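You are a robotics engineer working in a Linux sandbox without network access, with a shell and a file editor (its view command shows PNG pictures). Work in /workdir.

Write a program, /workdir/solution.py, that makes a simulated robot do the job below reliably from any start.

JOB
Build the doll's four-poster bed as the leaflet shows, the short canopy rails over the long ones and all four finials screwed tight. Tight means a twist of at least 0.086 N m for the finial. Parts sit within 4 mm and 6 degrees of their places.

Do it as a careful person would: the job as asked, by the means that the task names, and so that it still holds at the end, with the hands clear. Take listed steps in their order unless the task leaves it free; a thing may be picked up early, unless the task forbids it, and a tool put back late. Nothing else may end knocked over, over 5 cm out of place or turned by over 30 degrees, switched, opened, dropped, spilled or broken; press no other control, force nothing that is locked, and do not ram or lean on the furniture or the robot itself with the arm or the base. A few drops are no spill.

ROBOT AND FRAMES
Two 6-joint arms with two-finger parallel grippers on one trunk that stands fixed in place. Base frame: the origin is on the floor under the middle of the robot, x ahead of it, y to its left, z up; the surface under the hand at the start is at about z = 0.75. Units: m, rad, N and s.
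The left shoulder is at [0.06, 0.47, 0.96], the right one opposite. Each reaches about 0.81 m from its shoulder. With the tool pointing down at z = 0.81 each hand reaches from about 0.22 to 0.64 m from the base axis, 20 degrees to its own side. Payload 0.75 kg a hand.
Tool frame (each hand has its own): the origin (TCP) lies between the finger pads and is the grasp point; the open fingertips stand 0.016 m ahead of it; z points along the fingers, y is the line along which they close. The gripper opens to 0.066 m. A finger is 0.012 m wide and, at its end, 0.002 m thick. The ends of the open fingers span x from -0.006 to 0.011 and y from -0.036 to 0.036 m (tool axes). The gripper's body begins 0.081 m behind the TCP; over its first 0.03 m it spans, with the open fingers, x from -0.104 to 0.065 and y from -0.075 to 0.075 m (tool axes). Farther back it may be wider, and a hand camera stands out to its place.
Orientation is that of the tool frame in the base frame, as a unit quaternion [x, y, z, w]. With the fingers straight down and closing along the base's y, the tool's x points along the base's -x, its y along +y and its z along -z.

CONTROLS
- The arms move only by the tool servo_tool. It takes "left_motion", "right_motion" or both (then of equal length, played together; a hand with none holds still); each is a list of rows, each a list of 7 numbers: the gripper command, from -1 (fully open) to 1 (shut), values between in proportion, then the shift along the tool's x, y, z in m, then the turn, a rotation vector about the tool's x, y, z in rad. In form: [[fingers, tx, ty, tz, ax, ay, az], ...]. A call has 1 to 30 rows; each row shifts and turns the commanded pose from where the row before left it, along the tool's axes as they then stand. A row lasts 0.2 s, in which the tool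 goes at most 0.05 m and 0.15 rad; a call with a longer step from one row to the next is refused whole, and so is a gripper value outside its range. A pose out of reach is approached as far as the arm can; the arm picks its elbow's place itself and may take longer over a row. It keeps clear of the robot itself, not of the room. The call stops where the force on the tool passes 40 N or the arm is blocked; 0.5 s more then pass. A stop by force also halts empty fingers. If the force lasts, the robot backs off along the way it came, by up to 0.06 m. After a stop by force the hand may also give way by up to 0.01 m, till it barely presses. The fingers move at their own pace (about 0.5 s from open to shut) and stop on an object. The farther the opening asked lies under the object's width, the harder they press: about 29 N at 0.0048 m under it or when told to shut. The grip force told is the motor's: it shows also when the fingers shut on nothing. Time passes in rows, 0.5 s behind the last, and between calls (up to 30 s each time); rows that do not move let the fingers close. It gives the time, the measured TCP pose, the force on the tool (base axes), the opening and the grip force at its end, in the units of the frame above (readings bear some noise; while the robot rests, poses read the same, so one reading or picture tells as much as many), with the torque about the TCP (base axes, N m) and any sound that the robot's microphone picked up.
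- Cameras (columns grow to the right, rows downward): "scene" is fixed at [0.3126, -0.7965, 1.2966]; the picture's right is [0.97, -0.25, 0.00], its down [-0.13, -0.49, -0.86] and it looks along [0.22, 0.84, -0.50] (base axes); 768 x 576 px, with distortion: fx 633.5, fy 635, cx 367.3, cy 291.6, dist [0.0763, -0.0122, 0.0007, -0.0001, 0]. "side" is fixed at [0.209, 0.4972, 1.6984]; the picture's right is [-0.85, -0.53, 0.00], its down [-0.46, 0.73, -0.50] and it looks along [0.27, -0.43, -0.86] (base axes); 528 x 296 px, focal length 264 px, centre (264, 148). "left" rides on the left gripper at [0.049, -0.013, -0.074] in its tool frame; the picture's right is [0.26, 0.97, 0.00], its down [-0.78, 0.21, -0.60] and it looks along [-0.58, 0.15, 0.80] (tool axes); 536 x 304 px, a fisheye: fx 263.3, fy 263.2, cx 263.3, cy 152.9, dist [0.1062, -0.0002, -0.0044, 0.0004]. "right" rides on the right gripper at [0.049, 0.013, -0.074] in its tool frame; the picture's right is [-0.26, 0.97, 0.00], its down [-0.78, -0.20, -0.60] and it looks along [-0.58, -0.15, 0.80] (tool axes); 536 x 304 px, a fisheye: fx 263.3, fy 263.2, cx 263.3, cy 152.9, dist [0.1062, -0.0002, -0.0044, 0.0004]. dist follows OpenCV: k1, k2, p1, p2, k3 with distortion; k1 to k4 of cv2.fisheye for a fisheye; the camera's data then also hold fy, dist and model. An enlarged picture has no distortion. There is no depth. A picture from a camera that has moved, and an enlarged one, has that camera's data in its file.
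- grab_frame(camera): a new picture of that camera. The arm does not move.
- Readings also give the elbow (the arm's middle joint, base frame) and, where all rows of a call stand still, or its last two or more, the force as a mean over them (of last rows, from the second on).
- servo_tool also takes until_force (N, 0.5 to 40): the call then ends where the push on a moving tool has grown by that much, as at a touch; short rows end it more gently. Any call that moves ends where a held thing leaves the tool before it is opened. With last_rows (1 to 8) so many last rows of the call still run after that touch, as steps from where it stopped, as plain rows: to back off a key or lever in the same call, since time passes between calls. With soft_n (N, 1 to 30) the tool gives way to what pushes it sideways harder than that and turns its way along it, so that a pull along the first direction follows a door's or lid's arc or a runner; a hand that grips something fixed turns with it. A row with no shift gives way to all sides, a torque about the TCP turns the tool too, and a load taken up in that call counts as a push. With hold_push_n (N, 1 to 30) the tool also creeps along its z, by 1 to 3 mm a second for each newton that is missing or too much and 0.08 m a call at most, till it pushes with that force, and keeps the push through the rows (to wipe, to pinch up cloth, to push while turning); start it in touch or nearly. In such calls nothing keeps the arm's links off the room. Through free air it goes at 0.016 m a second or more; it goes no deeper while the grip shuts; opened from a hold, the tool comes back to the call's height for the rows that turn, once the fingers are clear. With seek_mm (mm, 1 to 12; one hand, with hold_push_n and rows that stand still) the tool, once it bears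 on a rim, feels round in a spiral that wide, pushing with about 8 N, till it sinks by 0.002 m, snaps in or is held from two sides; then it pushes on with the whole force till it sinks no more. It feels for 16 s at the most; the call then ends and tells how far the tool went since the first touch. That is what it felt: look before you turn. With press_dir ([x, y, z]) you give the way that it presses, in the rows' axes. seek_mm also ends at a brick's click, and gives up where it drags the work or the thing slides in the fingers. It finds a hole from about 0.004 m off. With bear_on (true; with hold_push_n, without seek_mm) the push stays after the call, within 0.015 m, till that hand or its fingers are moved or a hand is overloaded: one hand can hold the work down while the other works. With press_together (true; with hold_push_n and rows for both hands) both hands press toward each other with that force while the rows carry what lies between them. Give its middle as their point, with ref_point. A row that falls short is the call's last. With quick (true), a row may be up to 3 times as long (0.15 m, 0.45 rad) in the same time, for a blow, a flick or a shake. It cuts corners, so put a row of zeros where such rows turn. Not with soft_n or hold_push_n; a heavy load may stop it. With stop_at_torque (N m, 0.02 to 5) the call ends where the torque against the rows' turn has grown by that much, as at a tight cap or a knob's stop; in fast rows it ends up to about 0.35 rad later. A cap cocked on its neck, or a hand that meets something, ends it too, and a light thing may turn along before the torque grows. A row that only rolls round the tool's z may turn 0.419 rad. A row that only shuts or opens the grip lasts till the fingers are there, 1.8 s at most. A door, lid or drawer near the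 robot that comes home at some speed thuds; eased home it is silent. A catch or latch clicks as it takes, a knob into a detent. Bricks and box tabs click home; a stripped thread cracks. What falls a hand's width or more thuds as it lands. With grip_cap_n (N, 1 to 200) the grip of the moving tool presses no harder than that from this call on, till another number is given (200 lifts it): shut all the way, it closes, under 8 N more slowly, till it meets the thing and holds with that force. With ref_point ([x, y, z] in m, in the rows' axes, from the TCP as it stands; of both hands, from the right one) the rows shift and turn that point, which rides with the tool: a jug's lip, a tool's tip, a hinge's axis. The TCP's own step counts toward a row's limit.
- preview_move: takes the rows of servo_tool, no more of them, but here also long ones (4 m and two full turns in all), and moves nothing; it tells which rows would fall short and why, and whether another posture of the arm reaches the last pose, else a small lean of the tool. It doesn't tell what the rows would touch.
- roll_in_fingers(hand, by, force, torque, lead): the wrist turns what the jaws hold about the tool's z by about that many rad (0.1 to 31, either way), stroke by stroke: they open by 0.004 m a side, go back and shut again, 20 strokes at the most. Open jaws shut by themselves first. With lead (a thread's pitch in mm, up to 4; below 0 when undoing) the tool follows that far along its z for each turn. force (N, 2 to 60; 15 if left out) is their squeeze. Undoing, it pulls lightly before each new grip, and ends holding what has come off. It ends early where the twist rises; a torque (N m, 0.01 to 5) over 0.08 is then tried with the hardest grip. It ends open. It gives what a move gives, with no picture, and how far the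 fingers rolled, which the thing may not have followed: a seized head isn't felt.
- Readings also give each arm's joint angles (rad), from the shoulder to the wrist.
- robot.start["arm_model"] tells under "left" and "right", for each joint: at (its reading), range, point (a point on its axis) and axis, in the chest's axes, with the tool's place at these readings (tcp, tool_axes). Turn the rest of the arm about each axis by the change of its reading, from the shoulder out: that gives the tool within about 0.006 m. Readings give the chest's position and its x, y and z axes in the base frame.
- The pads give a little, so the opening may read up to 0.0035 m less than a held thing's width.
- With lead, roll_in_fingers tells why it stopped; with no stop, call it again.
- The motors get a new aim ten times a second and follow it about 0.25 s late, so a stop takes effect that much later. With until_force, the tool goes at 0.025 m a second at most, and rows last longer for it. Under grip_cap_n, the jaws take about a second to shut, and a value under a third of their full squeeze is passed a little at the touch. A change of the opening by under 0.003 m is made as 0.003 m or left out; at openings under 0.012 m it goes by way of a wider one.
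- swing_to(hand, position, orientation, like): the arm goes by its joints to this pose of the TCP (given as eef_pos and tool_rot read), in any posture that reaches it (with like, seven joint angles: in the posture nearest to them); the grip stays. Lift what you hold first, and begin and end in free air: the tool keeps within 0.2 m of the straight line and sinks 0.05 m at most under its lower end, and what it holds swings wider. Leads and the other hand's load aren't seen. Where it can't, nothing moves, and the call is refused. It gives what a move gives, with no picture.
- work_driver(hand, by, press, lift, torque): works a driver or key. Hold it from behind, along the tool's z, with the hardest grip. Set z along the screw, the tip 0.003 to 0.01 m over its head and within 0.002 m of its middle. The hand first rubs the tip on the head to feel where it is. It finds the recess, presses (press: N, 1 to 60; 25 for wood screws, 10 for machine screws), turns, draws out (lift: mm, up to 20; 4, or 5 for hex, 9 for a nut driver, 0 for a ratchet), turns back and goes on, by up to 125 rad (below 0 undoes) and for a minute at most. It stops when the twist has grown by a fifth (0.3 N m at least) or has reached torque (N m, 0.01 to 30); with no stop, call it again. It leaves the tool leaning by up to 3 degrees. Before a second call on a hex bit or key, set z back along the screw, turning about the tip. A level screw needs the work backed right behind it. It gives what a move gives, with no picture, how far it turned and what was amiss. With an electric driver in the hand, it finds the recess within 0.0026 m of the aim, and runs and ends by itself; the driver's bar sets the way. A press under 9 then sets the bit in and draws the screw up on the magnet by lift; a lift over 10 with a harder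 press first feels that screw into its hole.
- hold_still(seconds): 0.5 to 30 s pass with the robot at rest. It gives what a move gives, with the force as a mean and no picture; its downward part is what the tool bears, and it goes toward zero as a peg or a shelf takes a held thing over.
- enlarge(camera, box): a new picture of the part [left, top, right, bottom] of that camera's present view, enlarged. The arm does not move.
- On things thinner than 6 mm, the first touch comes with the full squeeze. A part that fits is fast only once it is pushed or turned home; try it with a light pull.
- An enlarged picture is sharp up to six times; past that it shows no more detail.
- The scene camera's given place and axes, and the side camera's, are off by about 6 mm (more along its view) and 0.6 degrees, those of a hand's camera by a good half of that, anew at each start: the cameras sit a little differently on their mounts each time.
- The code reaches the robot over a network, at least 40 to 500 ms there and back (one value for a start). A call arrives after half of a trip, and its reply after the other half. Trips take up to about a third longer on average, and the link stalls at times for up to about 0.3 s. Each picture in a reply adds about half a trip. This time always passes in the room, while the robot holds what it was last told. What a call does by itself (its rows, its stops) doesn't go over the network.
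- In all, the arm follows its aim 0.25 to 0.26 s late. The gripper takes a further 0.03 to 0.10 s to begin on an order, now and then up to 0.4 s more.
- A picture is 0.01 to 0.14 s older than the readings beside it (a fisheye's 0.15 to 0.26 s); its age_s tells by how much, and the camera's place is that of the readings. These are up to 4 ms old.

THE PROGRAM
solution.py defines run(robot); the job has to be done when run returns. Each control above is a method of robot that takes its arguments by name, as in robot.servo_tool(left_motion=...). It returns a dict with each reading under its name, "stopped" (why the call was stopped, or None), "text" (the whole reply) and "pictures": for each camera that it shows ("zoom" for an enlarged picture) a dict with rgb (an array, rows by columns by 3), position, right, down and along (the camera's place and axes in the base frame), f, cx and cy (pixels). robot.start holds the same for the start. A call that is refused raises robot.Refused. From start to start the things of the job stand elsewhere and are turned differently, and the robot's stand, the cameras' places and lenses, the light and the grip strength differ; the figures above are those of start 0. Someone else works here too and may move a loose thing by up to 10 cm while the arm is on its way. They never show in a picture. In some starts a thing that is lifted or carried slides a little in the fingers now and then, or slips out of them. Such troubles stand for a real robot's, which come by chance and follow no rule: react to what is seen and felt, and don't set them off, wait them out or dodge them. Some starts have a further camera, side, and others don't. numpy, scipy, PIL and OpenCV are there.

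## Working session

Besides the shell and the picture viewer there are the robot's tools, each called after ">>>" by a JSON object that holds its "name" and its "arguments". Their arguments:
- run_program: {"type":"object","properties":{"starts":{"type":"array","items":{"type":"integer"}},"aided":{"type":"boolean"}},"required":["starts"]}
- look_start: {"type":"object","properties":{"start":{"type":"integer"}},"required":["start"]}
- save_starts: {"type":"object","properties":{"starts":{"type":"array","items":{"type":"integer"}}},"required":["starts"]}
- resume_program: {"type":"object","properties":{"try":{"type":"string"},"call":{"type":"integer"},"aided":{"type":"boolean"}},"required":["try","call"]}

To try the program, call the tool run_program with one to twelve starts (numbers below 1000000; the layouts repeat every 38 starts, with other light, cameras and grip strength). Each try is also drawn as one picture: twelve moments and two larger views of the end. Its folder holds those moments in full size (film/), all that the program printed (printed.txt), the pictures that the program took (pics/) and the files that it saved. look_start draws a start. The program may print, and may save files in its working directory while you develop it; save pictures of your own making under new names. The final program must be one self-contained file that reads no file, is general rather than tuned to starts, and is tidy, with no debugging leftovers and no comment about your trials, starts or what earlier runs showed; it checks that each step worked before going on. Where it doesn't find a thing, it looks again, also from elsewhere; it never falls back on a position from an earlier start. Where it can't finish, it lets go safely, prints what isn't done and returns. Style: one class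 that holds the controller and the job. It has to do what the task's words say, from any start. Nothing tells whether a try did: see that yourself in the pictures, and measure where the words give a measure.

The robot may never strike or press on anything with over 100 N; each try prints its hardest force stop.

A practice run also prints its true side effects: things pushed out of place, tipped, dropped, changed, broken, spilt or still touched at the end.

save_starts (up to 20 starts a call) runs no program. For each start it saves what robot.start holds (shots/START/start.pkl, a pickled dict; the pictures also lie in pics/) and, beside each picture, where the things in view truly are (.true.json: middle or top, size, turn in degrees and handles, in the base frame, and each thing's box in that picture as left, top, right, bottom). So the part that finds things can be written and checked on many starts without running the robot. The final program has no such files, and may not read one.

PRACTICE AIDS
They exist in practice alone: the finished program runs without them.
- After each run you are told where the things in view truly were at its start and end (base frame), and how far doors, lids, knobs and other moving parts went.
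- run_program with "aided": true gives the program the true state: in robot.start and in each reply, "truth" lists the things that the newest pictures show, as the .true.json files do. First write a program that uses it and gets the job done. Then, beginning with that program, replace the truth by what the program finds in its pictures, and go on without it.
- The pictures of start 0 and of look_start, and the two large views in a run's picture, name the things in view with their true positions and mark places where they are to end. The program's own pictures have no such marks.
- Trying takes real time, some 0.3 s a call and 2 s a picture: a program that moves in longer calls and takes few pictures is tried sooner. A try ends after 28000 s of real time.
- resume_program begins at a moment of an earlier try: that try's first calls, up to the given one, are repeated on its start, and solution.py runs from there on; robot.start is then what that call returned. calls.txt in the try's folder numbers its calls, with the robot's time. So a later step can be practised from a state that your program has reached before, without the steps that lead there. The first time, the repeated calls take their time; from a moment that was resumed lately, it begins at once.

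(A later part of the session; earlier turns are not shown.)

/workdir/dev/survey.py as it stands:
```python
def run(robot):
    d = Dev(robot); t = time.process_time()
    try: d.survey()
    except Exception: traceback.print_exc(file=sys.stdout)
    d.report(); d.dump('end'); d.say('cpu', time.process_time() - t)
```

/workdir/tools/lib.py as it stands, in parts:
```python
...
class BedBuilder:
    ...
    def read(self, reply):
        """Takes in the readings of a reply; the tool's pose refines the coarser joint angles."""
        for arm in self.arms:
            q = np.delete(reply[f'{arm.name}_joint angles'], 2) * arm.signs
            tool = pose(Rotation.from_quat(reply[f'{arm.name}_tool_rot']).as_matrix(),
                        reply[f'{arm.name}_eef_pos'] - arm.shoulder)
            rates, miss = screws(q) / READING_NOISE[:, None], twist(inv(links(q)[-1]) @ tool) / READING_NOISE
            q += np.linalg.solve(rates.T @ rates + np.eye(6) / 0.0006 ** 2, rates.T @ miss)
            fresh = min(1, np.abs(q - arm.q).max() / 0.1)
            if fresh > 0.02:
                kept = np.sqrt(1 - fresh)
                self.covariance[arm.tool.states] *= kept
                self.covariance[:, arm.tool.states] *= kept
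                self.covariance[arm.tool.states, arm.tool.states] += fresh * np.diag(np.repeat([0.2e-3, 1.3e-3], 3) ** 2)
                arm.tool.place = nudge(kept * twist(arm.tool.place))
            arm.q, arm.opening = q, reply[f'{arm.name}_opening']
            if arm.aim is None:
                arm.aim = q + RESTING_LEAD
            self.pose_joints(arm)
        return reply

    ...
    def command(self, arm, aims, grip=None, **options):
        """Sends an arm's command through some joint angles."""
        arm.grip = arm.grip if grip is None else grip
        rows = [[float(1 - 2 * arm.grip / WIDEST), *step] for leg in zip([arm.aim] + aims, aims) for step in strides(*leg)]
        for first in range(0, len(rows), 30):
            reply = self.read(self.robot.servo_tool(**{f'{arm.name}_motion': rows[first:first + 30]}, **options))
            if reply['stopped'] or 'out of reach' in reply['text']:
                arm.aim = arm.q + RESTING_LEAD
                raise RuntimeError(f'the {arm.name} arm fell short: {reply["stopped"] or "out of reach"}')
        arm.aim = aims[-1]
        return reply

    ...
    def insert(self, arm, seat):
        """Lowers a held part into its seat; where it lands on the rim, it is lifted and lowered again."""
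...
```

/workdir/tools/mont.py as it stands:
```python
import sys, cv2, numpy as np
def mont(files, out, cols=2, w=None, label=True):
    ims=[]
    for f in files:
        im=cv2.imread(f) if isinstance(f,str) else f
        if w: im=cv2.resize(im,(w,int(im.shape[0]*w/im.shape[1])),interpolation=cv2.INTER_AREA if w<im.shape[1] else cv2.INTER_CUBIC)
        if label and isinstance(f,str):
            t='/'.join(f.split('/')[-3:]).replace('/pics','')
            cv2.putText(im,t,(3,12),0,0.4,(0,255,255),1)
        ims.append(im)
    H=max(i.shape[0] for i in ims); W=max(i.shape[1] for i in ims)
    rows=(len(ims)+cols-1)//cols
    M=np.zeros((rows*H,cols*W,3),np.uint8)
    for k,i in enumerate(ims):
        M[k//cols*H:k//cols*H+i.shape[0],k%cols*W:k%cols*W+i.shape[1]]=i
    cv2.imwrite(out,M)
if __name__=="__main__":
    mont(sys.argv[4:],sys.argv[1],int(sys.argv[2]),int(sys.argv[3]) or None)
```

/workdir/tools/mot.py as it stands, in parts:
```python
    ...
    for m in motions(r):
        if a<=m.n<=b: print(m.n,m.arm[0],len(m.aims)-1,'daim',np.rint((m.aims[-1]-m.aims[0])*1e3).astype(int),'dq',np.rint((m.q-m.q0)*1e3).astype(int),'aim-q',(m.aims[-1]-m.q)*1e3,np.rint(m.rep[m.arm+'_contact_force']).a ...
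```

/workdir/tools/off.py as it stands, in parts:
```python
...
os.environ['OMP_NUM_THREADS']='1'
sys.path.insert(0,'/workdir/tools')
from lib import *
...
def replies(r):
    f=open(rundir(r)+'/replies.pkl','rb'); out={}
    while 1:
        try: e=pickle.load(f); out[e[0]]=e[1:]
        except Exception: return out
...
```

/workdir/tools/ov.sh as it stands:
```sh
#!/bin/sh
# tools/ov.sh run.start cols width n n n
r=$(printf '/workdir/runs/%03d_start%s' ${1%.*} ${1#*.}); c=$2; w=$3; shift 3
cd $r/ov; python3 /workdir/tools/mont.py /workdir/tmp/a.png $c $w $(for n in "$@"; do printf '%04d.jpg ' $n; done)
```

```bash
cd /workdir && cat > tools/tr.py <<'E'
# tr.py run.start from to name... : truth changes and arm readings
import sys; sys.path.insert(0,'/workdir/tools')
from off import *
R=replies(sys.argv[1]); last={}; names=sys.argv[4:]
for n in range(int(sys.argv[2]),int(sys.argv[3])+1):
    name,k,r=R[n]
    if name=='servo_tool':
        a='left' if 'left_motion' in k else 'right'
        if 'arm' in names: print(n,a[0],np.array(r[a+'_eef_pos'])*1e3,np.round(r[a+'_contact_force']),r[a+'_opening'],len(k[a+'_motion']),(np.delete(r[a+'_joint angles'],2)*100).astype(int))
    else:
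        now={(t[0],tuple((np.array(t[1])*1e3).round().astype(int).tolist()),int(t[2]),t[3]) for t in r['truth'] if any(x in t[0] for x in names)}
        new=[t for t in now if t not in last or last[t]<n-12]; last.update({t:n for t in now})
        if new: print(n,*new)
E
python3 tools/tr.py 31.82 120 140 slat frame arm | sed 's/  */ /g'; grep -E "^#(127|134|142|144) .*slat 15" runs/031_start82/log.txt; python3 tools/tr.py 31.84 155 240 slat frame| sed 's/  */ /g';  awk -F'[# ]' '$2>=157 && $2<=190' runs/031_start84/log.txt | grep -E "trk|LOST" | sed 's/  */ /g' | cut -c1-170; tools/ov.sh 31.84 3 520 162 169 171
```

```text
120 ('bed slat', (503, 257, 771), -94, 0) ('bed slat', (329, 270, 771), -94, 0) ('bed slat', (518, 45, 806), -3, 1) ('bed slat', (445, 262, 771), -94, 0) ('doll bed frame', (512, -41, 780), -93, 0)
123 l [492.5 49.8 811.4] [-18. 19. 2.] 0.0248 5 [ 81 103 71 -12 130 79]
124 ('bed slat', (519, 44, 805), -4, 0) ('doll bed frame', (513, -42, 780), -94, 0)
128 l [495. 46.7 821.2] [-6. 6. 0.] 0.0248 1 [ 81 103 67 -12 132 79]
129 l [494.9 46.7 821.1] [-12. 12. -1.] 0.0387 2 [ 81 103 67 -12 132 79]
130 l [488.8 47.3 864.7] [-1. 1. -7.] 0.0387 5 [ 82 97 65 -12 141 79]
131 ('bed slat', (521, 42, 808), -4, 2) ('doll bed frame', (514, -44, 780), -94, 0)
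135 l [ 365.5 411.3 1241.4] [ 8. -2. 9.] 0.0387 19 [ 17 -49 159 2 129 -2]
136 r [ 365.6 -410.4 1238.9] [-0. 2. -8.] 0.066 24 [ 18 -49 160 0 129 0]
137 r [ 395.5 -175.4 1076.5] [-8. -7. -5.] 0.066 10 [ 64 2 155 19 116 29]
139 r [ 422.2 -168.6 1085.7] [-12. -6. -9.] 0.066 4 [ 60 17 130 21 135 9]
#127    trk slat 15 q0.83 r124:132/0.78 r125:136/0.78 l126:116/0.84 l127:73/0.98 h1 [-0.1 -0.   0.1  0.9  0.5 -0.8]
#134    trk slat 15 q0.93 l131:180/0.85 l132:149/1.00 r133:168/0.89 r134:224/0.96 h9 [  1.1  -1.2   3.4  -5.2 -32.  -14.5] 0.93 0.93 0.92 0.53 0.87 0.92 0.93 0.82 0.87
156 ('bed slat', (526, 145, 805), 0, 0) ('bed slat', (526, 203, 805), 0, 0) ('bed slat', (323, 420, 771), -94, 0) ('bed slat', (380, 416, 799), -94, 0) ('doll bed frame', (525, 116, 780), -90, 0)
160 ('bed slat', (524, 87, 825), 0, 0)
169 ('bed slat', (525, 88, 806), 0, 0)
174 ('bed slat', (525, 87, 805), 0, 0)
179 ('doll bed frame', (526, 116, 780), -90, 0) ('bed slat', (527, 86, 805), 0, 0) ('bed slat', (526, 202, 805), 0, 0)
184 ('bed slat', (527, 145, 805), 0, 0)
190 ('doll bed frame', (526, 115, 780), -90, 0)
196 ('bed slat', (527, 87, 805), 0, 1) ('doll bed frame', (527, 115, 780), -90, 0) ('bed slat', (527, 202, 805), 0, 0)
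211 ('bed slat', (528, 144, 805), 0, 0) ('bed slat', (528, 86, 805), 0, 0)
218 ('doll bed frame', (527, 116, 780), -90, 0) ('bed slat', (528, 86, 808), 0, 2) ('bed slat', (527, 203, 805), 0, 0) ('bed slat', (527, 145, 805), 1, 0)
225 ('bed slat', (526, 87, 807), 1, 1) ('bed slat', (526, 203, 805), 0, 0)
230 ('bed slat', (528, 144, 805), 0, 0) ('bed slat', (528, 201, 805), 0, 0) ('doll bed frame', (528, 115, 780), -90, 0) ('bed slat', (529, 85, 805), 0, 1)
237 ('bed slat', (529, 85, 805), 1, 0) ('bed slat', (529, 201, 805), 1, 0) ('bed slat', (529, 143, 805), 1, 0) ('doll bed frame', (529, 114, 780), -89, 0)
#161 trk frame 8 q0.94 l160:248/0.93 l161:59/0.97 h1 [ 0.1 -0.1 -0. 0. -0. -0.3]
#161 trk slat 15 q0.87 l160:111/0.83 l161:76/0.93 h1 [-0.2 -0.1 -0.3 -5.2 -4.8 -2.3]
#166 trk frame 8 q0.73 r163:600/0.84 r164:246/0.20 l165:246/0.94 l166:60/0.98 h9 [ 0.1 -0.6 -0. -0. 0. -0.2] 0.47 0.73 0.47 0.73 0.71 0.73 0.47 0.73 0.72
#166 trk slat 15 q0.66 r163:209/0.88 r164:161/0.11 l165:116/0.82 l166:77/0.93 h9 [-0.2 -0.1 0.1 3.1 -0.6 0.1] 0.64 0.62 0.52 0.62 0.66 0.62 0.59 0.68 0.64
#172 LOST frame 8 q0.38 r169:644/0.21 r170:190/0.24 l171:216/0.89 l172:73/0.99 h9 [0. 0. 0. 0. 0. 0.] 0.38 0.53 0.23 0.37 0.37 0.52 0.28 0.37 0.37
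#172 trk slat 15 q0.88 r169:145/0.85 r170:158/0.87 l171:116/0.97 l172:78/0.83 h2 [ 0.3 -0.7 2.4 -10.9 -17.6 -6. ] 0.71 0.88
#177 LOST frame 8 q0.37 r174:642/0.22 r175:181/0.25 l176:213/0.91 l177:66/1.00 h9 [0. 0. 0. 0. 0. 0.] 0.37 0.46 0.28 0.38 0.39 0.45 0.27 0.39 0.39
#177 trk slat 15 q0.89 r174:150/0.87 r175:157/0.88 l176:115/1.00 l177:75/0.81 h1 [-0.1 0. 0. -0.6 2.3 0.5]
#182 LOST frame 8 q0.38 r179:632/0.17 r180:180/0.21 l181:211/0.05 l182:63/0.68 h9 [0. 0. 0. 0. 0. 0.] 0.38 0.41 0.54 0.41 0.41 0.43 0.27 0.41 0.40
#182 trk slat 15 q0.84 r179:143/0.73 r180:155/0.86 l181:113/0.96 l182:82/0.83 h1 [ 0.1 -0. 0.1 -1.3 0. 0.9]
#182 LOST frame 8 q0.47 r179:632/0.17 r180:180/0.21 l181:211/0.05 l182:63/0.68 h9 [0. 0. 0. 0. 0. 0.] 0.47 0.42 0.27 0.41 0.40 0.41 0.53 0.41 0.40
#182 trk slat 15 q0.84 r179:141/0.73 r180:155/0.86 l181:113/0.96 l182:82/0.83 h1 [ 0.1 -0. 0.1 -1.3 0.1 0.9]
#187 trk frame 8 q0.88 r184:878/0.83 r185:330/0.97 l186:210/0.90 l187:70/0.99 h2 [ 0.7 1.5 0. 0. -0. 2. ] 0.89 0.88
#187 trk slat 15 q0.82 r184:100/0.80 r185:121/0.69 l186:116/0.98 l187:71/0.82 h1 [ 0. -0. -0.1 0.1 0.4 -0.2][ WARN:0@0.012] global loadsave.cpp:275 findDecoder imread_('0162.jpg'): can't open/read file: check file path/integrity
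Traceback (most recent call last):
  File "/workdir/tools/mont.py", line 18, in <module>
    mont(sys.argv[4:],sys.argv[1],int(sys.argv[2]),int(sys.argv[3]) or None)
    ~~~~^^^^^^^^^^^^^^^^^^^^^^^^^^^^^^^^^^^^^^^^^^^^^^^^^^^^^^^^^^^^^^^^^^^^
  File "/workdir/tools/mont.py", line 6, in mont
    if w: im=cv2.resize(im,(w,int(im.shape[0]*w/im.shape[1])),interpolation=cv2.INTER_AREA if w<im.shape[1] else cv2.INTER_CUBIC)
                                  ^^^^^^^^
AttributeError: 'NoneType' object has no attribute 'shape'
```

View /workdir/tmp/a.png

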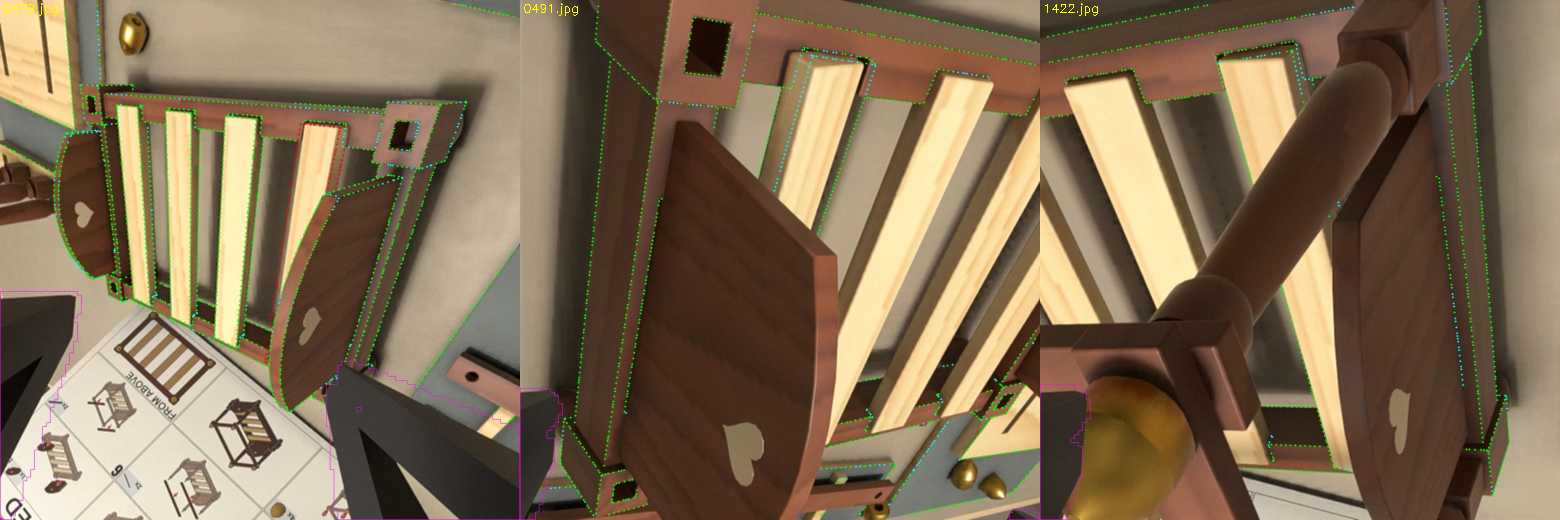

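```bash
cd /workdir && ls && wc -l src/*.py && du -sh runs/* | tail -20 && df -h . | tail -1 && cat tools/mk.sh
```

```text
__pycache__
dev
keep
pics
runs
shots
solution.py
src
start0
tmp
tools
   258 src/10_geom.py
   113 src/15_arm.py
   155 src/20_models.py
   144 src/25_pictures.py
   147 src/30_belief.py
   240 src/40_seeing.py
   199 src/50_moving.py
   184 src/60_survey.py
   161 src/70_planning.py
   141 src/75_handling.py
   111 src/76_fitting.py
    69 src/77_screwing.py
   120 src/80_job.py
     4 src/90_run.py
  2046 total
8.0K	runs/028_start50
8.0K	runs/028_start51
18M	runs/029_start52
8.7M	runs/029_start53
8.1M	runs/029_start54
12M	runs/029_start55
8.1M	runs/029_start56
12M	runs/029_start57
179M	runs/030_start76
191M	runs/030_start77
176M	runs/030_start78
181M	runs/030_start79
179M	runs/030_start80
121M	runs/030_start81
609M	runs/031_start82
424M	runs/031_start83
556M	runs/031_start84
431M	runs/031_start85
637M	runs/031_start86
537M	runs/031_start87
/dev/vda        252G  6.0G   76G   8% /
#!/bin/sh
# tools/mk.sh [dev/script.py]  -> solution.py (final if no script)
cd /workdir
if [ -n "$1" ]; then cat $(ls src/*.py | grep -v 90_run) dev/harness.py "$@" > solution.py; else cat src/*.py > solution.py; fi
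cat $(ls src/*.py | grep -v 90_run) dev/harness.py > tools/lib.py
python3 -m py_compile solution.py && wc -l solution.py
```

```bash
cd /workdir && cat src/76_fitting.py src/75_handling.py
```

```text
    # ------------------------------------------------------------ fitting parts

    def supports(self, sort, seat):
        """What takes each end of a part in a seat: the frame, or the post that stands there."""
        posts = [thing for thing in self.family(self.frame) if thing.kind is POST and seat[2, 3] > STUD[2]]
        return [min(posts, key=lambda post: np.linalg.norm(post.place[:2, 3] - end[:2]), default=self.frame)
                for end in apply(seat, sort.ends)]

    def lean(self, sort, seat):
        """How far the studs for a part's ends stand to the side of their places."""
        return np.array([(apply(support.place, STUD) - end) * (1, 1, 0) * (support.kind is POST)
                         for support, end in zip(self.supports(sort, seat), apply(seat, sort.ends))])

    def offset(self, part, seat):
        """Where a part's ends are against what takes them, in the frame's axes."""
        ends = apply(inv(self.where(self.frame)) @ self.where(part), part.kind.ends)
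        return ends - apply(seat, part.kind.ends) - self.lean(part.kind, seat)

    def over(self, part, seat, height, aside=0):
        """The pose of the tool that holds a part at a height over its seat, its ends so far aside."""
        moves, levers = self.lean(part.kind, seat) + aside, part.kind.ends @ seat[:3, :3].T
        yaw = np.cross(levers, moves)[:, 2].sum() / ((levers ** 2).sum() + 1e-9)
        return self.where(self.frame) @ shift(*moves.mean(0) + height * EZ) @ seat @ turn(EZ, yaw) @ inv(part.place)

    def doubt_of_ends(self, part, seat):
        rates = [self.where(part)[:3, :3] @ adjoint(shift(*-end))[:3] @ self.relation(part, support)
                 for end, support in zip(part.kind.ends, self.supports(part.kind, seat))]
        return np.mean([r @ self.covariance @ r.T for r in rates], 0)

    def watch(self, arm, points, doubt):
        """Takes a hand where its camera best clears up a doubt (3 by 3) about the level position of some points."""
        q, eyes = self.viewpoints(arm, points.mean(0), (0.16, 0.4), (12, 65))
        other = self.other(arm)
        in_the_way, cost = self.balls(other, other.q, other.opening), 0.03 * np.abs(q - arm.q).max(1)
        screens = [thing for thing in self.things + self.keep_outs if thing is not other.load]
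        for point in points:
            sight, away = unit(eyes - point), np.linalg.norm(eyes - point, axis=1)
            line = np.pad(np.linspace(point, eyes, 25, axis=1), ((0, 0), (0, 0), (0, 1)))[:, 3:]
            hidden = (gap_between(line, in_the_way) < 0.008) | (self.cast(point, eyes - point, screens)[0] < 1)
            hidden |= gap_between(moved(inv(self.tool_at(arm, q)), line), hand_balls(arm.side, WIDEST)[:2 * len(FINGER)]) < 0.006
            gained = (np.eye(3) - sight[:, :, None] * sight[:, None]) / (0.6 * MM * away[:, None, None]) ** 2
            left = np.linalg.inv(np.linalg.inv(doubt) + gained)
            cost += np.sqrt(left[:, 0, 0] + left[:, 1, 1]) / MM + hidden
        if len(q):
            self.travel(arm, q[cost.argmin()], WIDEST)

    def sight(self, arms, part):
        """Looks at a part's ends and at the bed round them, which may have moved as a whole; tells whether both show."""
        ends, before = apply(self.where(part), part.kind.ends), self.snapshot()
        bed = [thing for thing in self.family(self.frame) if thing is self.frame
               or thing is not part and distance(thing.kind.model, apply(inv(self.where(thing)), ends)).min() < 0.03]
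        views = self.inspect(arms, ends, bed + [part])
        if any(self.belied(views, [thing]) for thing in bed):
            quality, unmoved = self.agreement(views, bed), self.snapshot()
            self.restore(before)
            self.suspect(self.frame)
            for thing in bed + [part]:
                self.track(views, thing)
            if (self.agreement(views, bed) or 0) < quality + 0.05:
                self.restore(unmoved)
        return not (self.belied(views, bed) or self.belied(views, [part]))

    def verify(self, arms, part):
        if not self.sight(arms, part):
            raise RuntimeError(f'the {part.kind.name} or the bed is not where it should be')

    def jostled(self, part, seat):
        """Allows for what a touch between a part and its seat may have moved."""
        self.loosen(self.frame, (0.2, 0.2, 0, 0, 0, 1))
        for thing in [part] + [support for support in self.supports(part.kind, seat) if support.kind is POST]:
            self.suspect(thing, 0.001)

    def line_up(self, arm, seat, wanted):
        """Gauges a held part against its seat, from further sides till it is as sure as wanted; gives its offset."""
        part, arms = arm.load, [self.other(arm), arm]
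        for _ in range(2):
            if self.sight(arms, part) and np.trace(self.doubt_of_ends(part, seat)) < wanted ** 2:
                break
            ends = apply(self.where(part), part.kind.ends)
            ends[:, 2] = (self.where(self.frame) @ seat)[2, 3] + part.kind.entry + 0.006
            self.watch(self.other(arm), ends, self.doubt_of_ends(part, seat))
        else:
            self.verify(arms, part)
        return self.offset(part, seat)

    def lower(self, arm, seat, height, aside=0):
        """Lowers a held part toward a height over its seat; gives where its ends have got to."""
        self.glide(arm, self.over(arm.load, seat, height, aside), pace=0.002, free=False)
        self.jostled(arm.load, seat)
        return self.line_up(arm, seat, 0.9 * MM)

    def insert(self, arm, seat):
        """Lowers a held part into its seat; where it lands on the rim, it is lifted and lowered again."""
        part, entry, drift, planned = arm.load, arm.load.kind.entry, 0, arm.load.place
        self.travel(arm, self.reach(arm, self.over(part, seat, entry + HOVER)))
        self.jostled(part, seat)
        for attempt in range(20):
            if attempt % 5 == 0:
                self.line_up(arm, seat, 0.4 * MM / (1 + attempt))
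            slid = differ(inv(planned), inv(part.place), 0.006, 0.12)
            if slid and np.isinf(self.grip_costs(arm, part, self.over(part, seat, 0)[None], arm.opening, -MM)[0]):
                raise RuntimeError(f'the {part.kind.name} has slid in the fingers')
            self.glide(arm, self.over(part, seat, entry + 0.005, -drift), pace=0.003)
            offset = self.lower(arm, seat, entry - 0.005, -drift)
            for height in (-0.003, -0.006, -0.01) if offset[:, 2].max() < entry - 0.0016 else ():
                if self.lower(arm, seat, height)[:, 2].max() < 0.0012:
                    return
            drift = 0.85 * drift + 0.3 * np.clip(offset, -0.003, 0.003) * (1, 1, 0)
            self.glide(arm, self.over(part, seat, entry + 0.01), pace=0.004)
        raise RuntimeError(f'the {part.kind.name} does not go into its place')

    # ------------------------------------------------------------ handling parts

    def suspect(self, thing, share=1):
        """Allows for a share of how far a thing may have strayed: in the fingers, on the table or in its seat."""
        arm, about = self.holder(thing), self.where(thing)
        if arm:
            doubt, about = (5, 0.7, 5, 40, 150, 40), self.where(arm.tool)
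        elif thing.parent is not self.frame:
            doubt, about = (8, 8, 0, 0, 0, 50) if thing in self.bases else (8, 8, 1, 25, 25, 120), None
        elif thing.place[2, 3] > STUD[2]:
            doubt = (6 if thing.kind is FINIAL else 2, 6, 0.7, 15, 7, 30)
        else:
            doubt = (0.5, 0.5, 0.5) + ((15, 5, 5) if thing.kind is SLAT else (40, 40, 20))
        self.loosen(thing, np.sqrt(share) * np.array(doubt), about)

    def inspect(self, arms, points, things, radius=0.05):
        """Takes pictures round some points and fits some things in them; gives the pictures."""
        views = []
        for arm, point in itertools.product(arms, np.reshape(points, (-1, 3))):
            x, y, z = apply(inv(self.where(arm.camera)), point)
            if abs(x) < z and -1.2 * z < y < 0.6 * z:
                views.append(self.photograph(arm, point + radius * np.r_[np.eye(3), -np.eye(3)]))
        for thing in things:
            self.track(views, thing)
        return views

    def belied(self, views, things):
        """Whether some pictures speak clearly against the believed poses of some things."""
        qualities = [quality for view in views if (quality := self.agreement([view], things, 40)) is not None]
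        return bool(qualities) and np.mean(qualities) < 0.45 and max(qualities) < 0.7

    def set_fingers(self, arm, opening):
        self.command(arm, [arm.aim] * 2, min(opening, WIDEST), grip_cap_n=UNCAPPED)

    def clasp(self, arm, part, number):
        """Brings the fingers round a part from just behind it, less open and less deep where it is cramped, and shuts them."""
        sort = part.kind
        grip, approach, span = sort.grips[number], sort.approaches[number], sort.spans[number]
        tool = self.where(part) @ approach
        gap = self.room(self.balls(arm, self.reach(arm, tool), span + PLAY), [part])
        opening = span + np.clip(PLAY + 2 * (gap - MM), PLAY / 2, PLAY)
        gap = self.room(self.balls(arm, self.reach(arm, tool), opening), [part])
        self.glide(arm, tool @ shift(0, 0, -0.03), grip=opening, rest=0)
        self.settle(arm, tool @ shift(0, 0, np.clip(gap, -2.5 * MM, 0)), 1.5 * MM)
        self.set_fingers(arm, 0)
        if not sort.widths[number] - 0.005 < arm.opening < span + 0.004:
            raise RuntimeError(f'the fingers did not get hold of the {sort.name}')
        self.attach(part, arm.tool)
        part.place = part.place @ approach @ inv(grip)
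        self.loosen(part, np.multiply((1, 1, 1, 30, 30, 30), 1 + (span - sort.widths[number]) / 0.002), self.where(arm.tool))
        self.assume(part, arm.tool, inv(grip), (99, 0.4, 99, 25, 999, 25), grip)
        arm.load, self.other(arm).load = part, None

    def release(self, arm):
        """Opens the fingers and draws them back."""
        self.ease(arm)
        self.set_fingers(arm, arm.opening + PLAY + 2 * MM)
        self.glide(arm, self.where(arm.tool) @ BACK)

    def let_go(self, arm, parent):
        part, arm.load = arm.load, None
        self.attach(part, parent)
        self.loosen(part, (1, 1, 1, 15, 15, 15))
        self.release(arm)

    def pick(self, arm, part, number):
        """Takes a part up; one that turns out to have been moved is left for a new plan."""
        sort = part.kind
        expected = self.where(part) @ sort.approaches[number]
        start = self.reach(arm, expected @ BACK)
        self.travel(arm, start, WIDEST if self.clearance(arm, start, WIDEST) > 0.006 else sort.spans[number] + PLAY)
        self.loosen(part, (1, 1, 0.3, 3, 3, 10))
        if self.belied(self.inspect([arm], expected[:3, 3], [part]), [part]):
            raise RuntimeError(f'the {sort.name} is not where it was')
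        if differ(expected, self.where(part) @ sort.approaches[number], 0.012, 0.2):
            return self.loosen(part, (3, 3, 1, 10, 10, 30))
        bottom = self.corners(part)[:, 2].min()
        self.clasp(arm, part, number)
        rise = bottom - self.corners(part)[:, 2].min() + sort.entry + HOVER + 0.008
        self.glide(arm, shift(0, 0, rise) @ self.where(arm.tool), pace=0.006)
        self.inspect([arm], self.where(arm.tool)[:3, 3], [part])

    def hand_over(self, giver, taker, part, number, place):
        grip, width = part.kind.grips[number], part.kind.widths[number]
        self.travel(giver, self.reach(giver, place @ inv(part.place)))
        start = self.reach(taker, self.where(part) @ grip @ BACK)
        self.travel(taker, start, WIDEST if self.clearance(taker, start, WIDEST) > 0.008 else width + 2 * PLAY)
        if self.belied(self.inspect([taker], (self.where(part) @ grip)[:3, 3], [part]), [part]):
            raise RuntimeError(f'the {part.kind.name} has slid in the fingers')
        self.clasp(taker, part, number)
        self.release(giver)
        self.inspect([giver, taker], apply(self.where(part), part.kind.model.middle), [part], 0.07)
        self.glide(giver, self.where(giver.tool) @ BACK, pace=0.025, rest=0)

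    def set_down(self, arm, place):
        part = arm.load
        self.travel(arm, self.reach(arm, shift(0, 0, HOVER) @ place @ inv(part.place)))
        self.inspect([arm], self.where(arm.tool)[:3, 3], [*self.trays, part])
        self.glide(arm, shift(0, 0, -MM) @ place @ inv(part.place), pace=0.004, free=False)
        self.let_go(arm, None)
        self.assume(part, None, place, (3, 3, 0.4, 99, 99, 999), inv(pose(place[:3, :3])))

    def put_aside(self, arm):
        """Lays what a hand holds down on a free spot."""
        for _ in range(5):
            way = self.aside(arm.load, arm, self.present_grip(arm))
            if way and np.isfinite(way.cost):
                return self.set_down(arm, way.place)
        raise RuntimeError(f'there is no room to put the {arm.load.kind.name} down')

    def shove(self, part):
        """Pushes a part that no hand can take a little way with the shut fingertips; it has to be found again."""
        way = min(self.pushes(part), key=lambda way: way.cost, default=None)
        if way:
            self.travel(way.arm, self.reach(way.arm, way.start @ BACK), MM)
            self.settle(way.arm, way.start, 1.5 * MM)
            self.lose(part)
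            self.glide(way.arm, way.end, pace=0.004, free=False)
            self.glide(way.arm, way.end @ BACK)

    def fetch(self, parts, seats):
        """Gets one of some parts into a hand so that it can go into a seat; gives the arm and that seat."""
        for moves in range(8):
            plan = min((self.plan(part, seats, 3 * moves) for part in list(filter(self.holder, parts)) or parts),
                       key=lambda plan: plan.cost + COVERED * (self.crowding(plan.part, 0.006) > 0))
            if not np.isfinite(plan.cost):
                continue
            if not plan.arm.load:
                self.pick(plan.arm, plan.part, plan.given)
            elif hasattr(plan, 'seat'):
                return plan.arm, plan.seat
            elif plan.taker:
                self.hand_over(plan.arm, plan.taker, plan.part, plan.taken, plan.place)
            else:
                self.set_down(plan.arm, plan.place)
        if self.holder(plan.part):
            self.put_aside(plan.arm)
        elif not np.isfinite(plan.cost):
            self.shove(plan.part)
        raise RuntimeError(f'no grip brings the {plan.part.kind.name} to its place')
```

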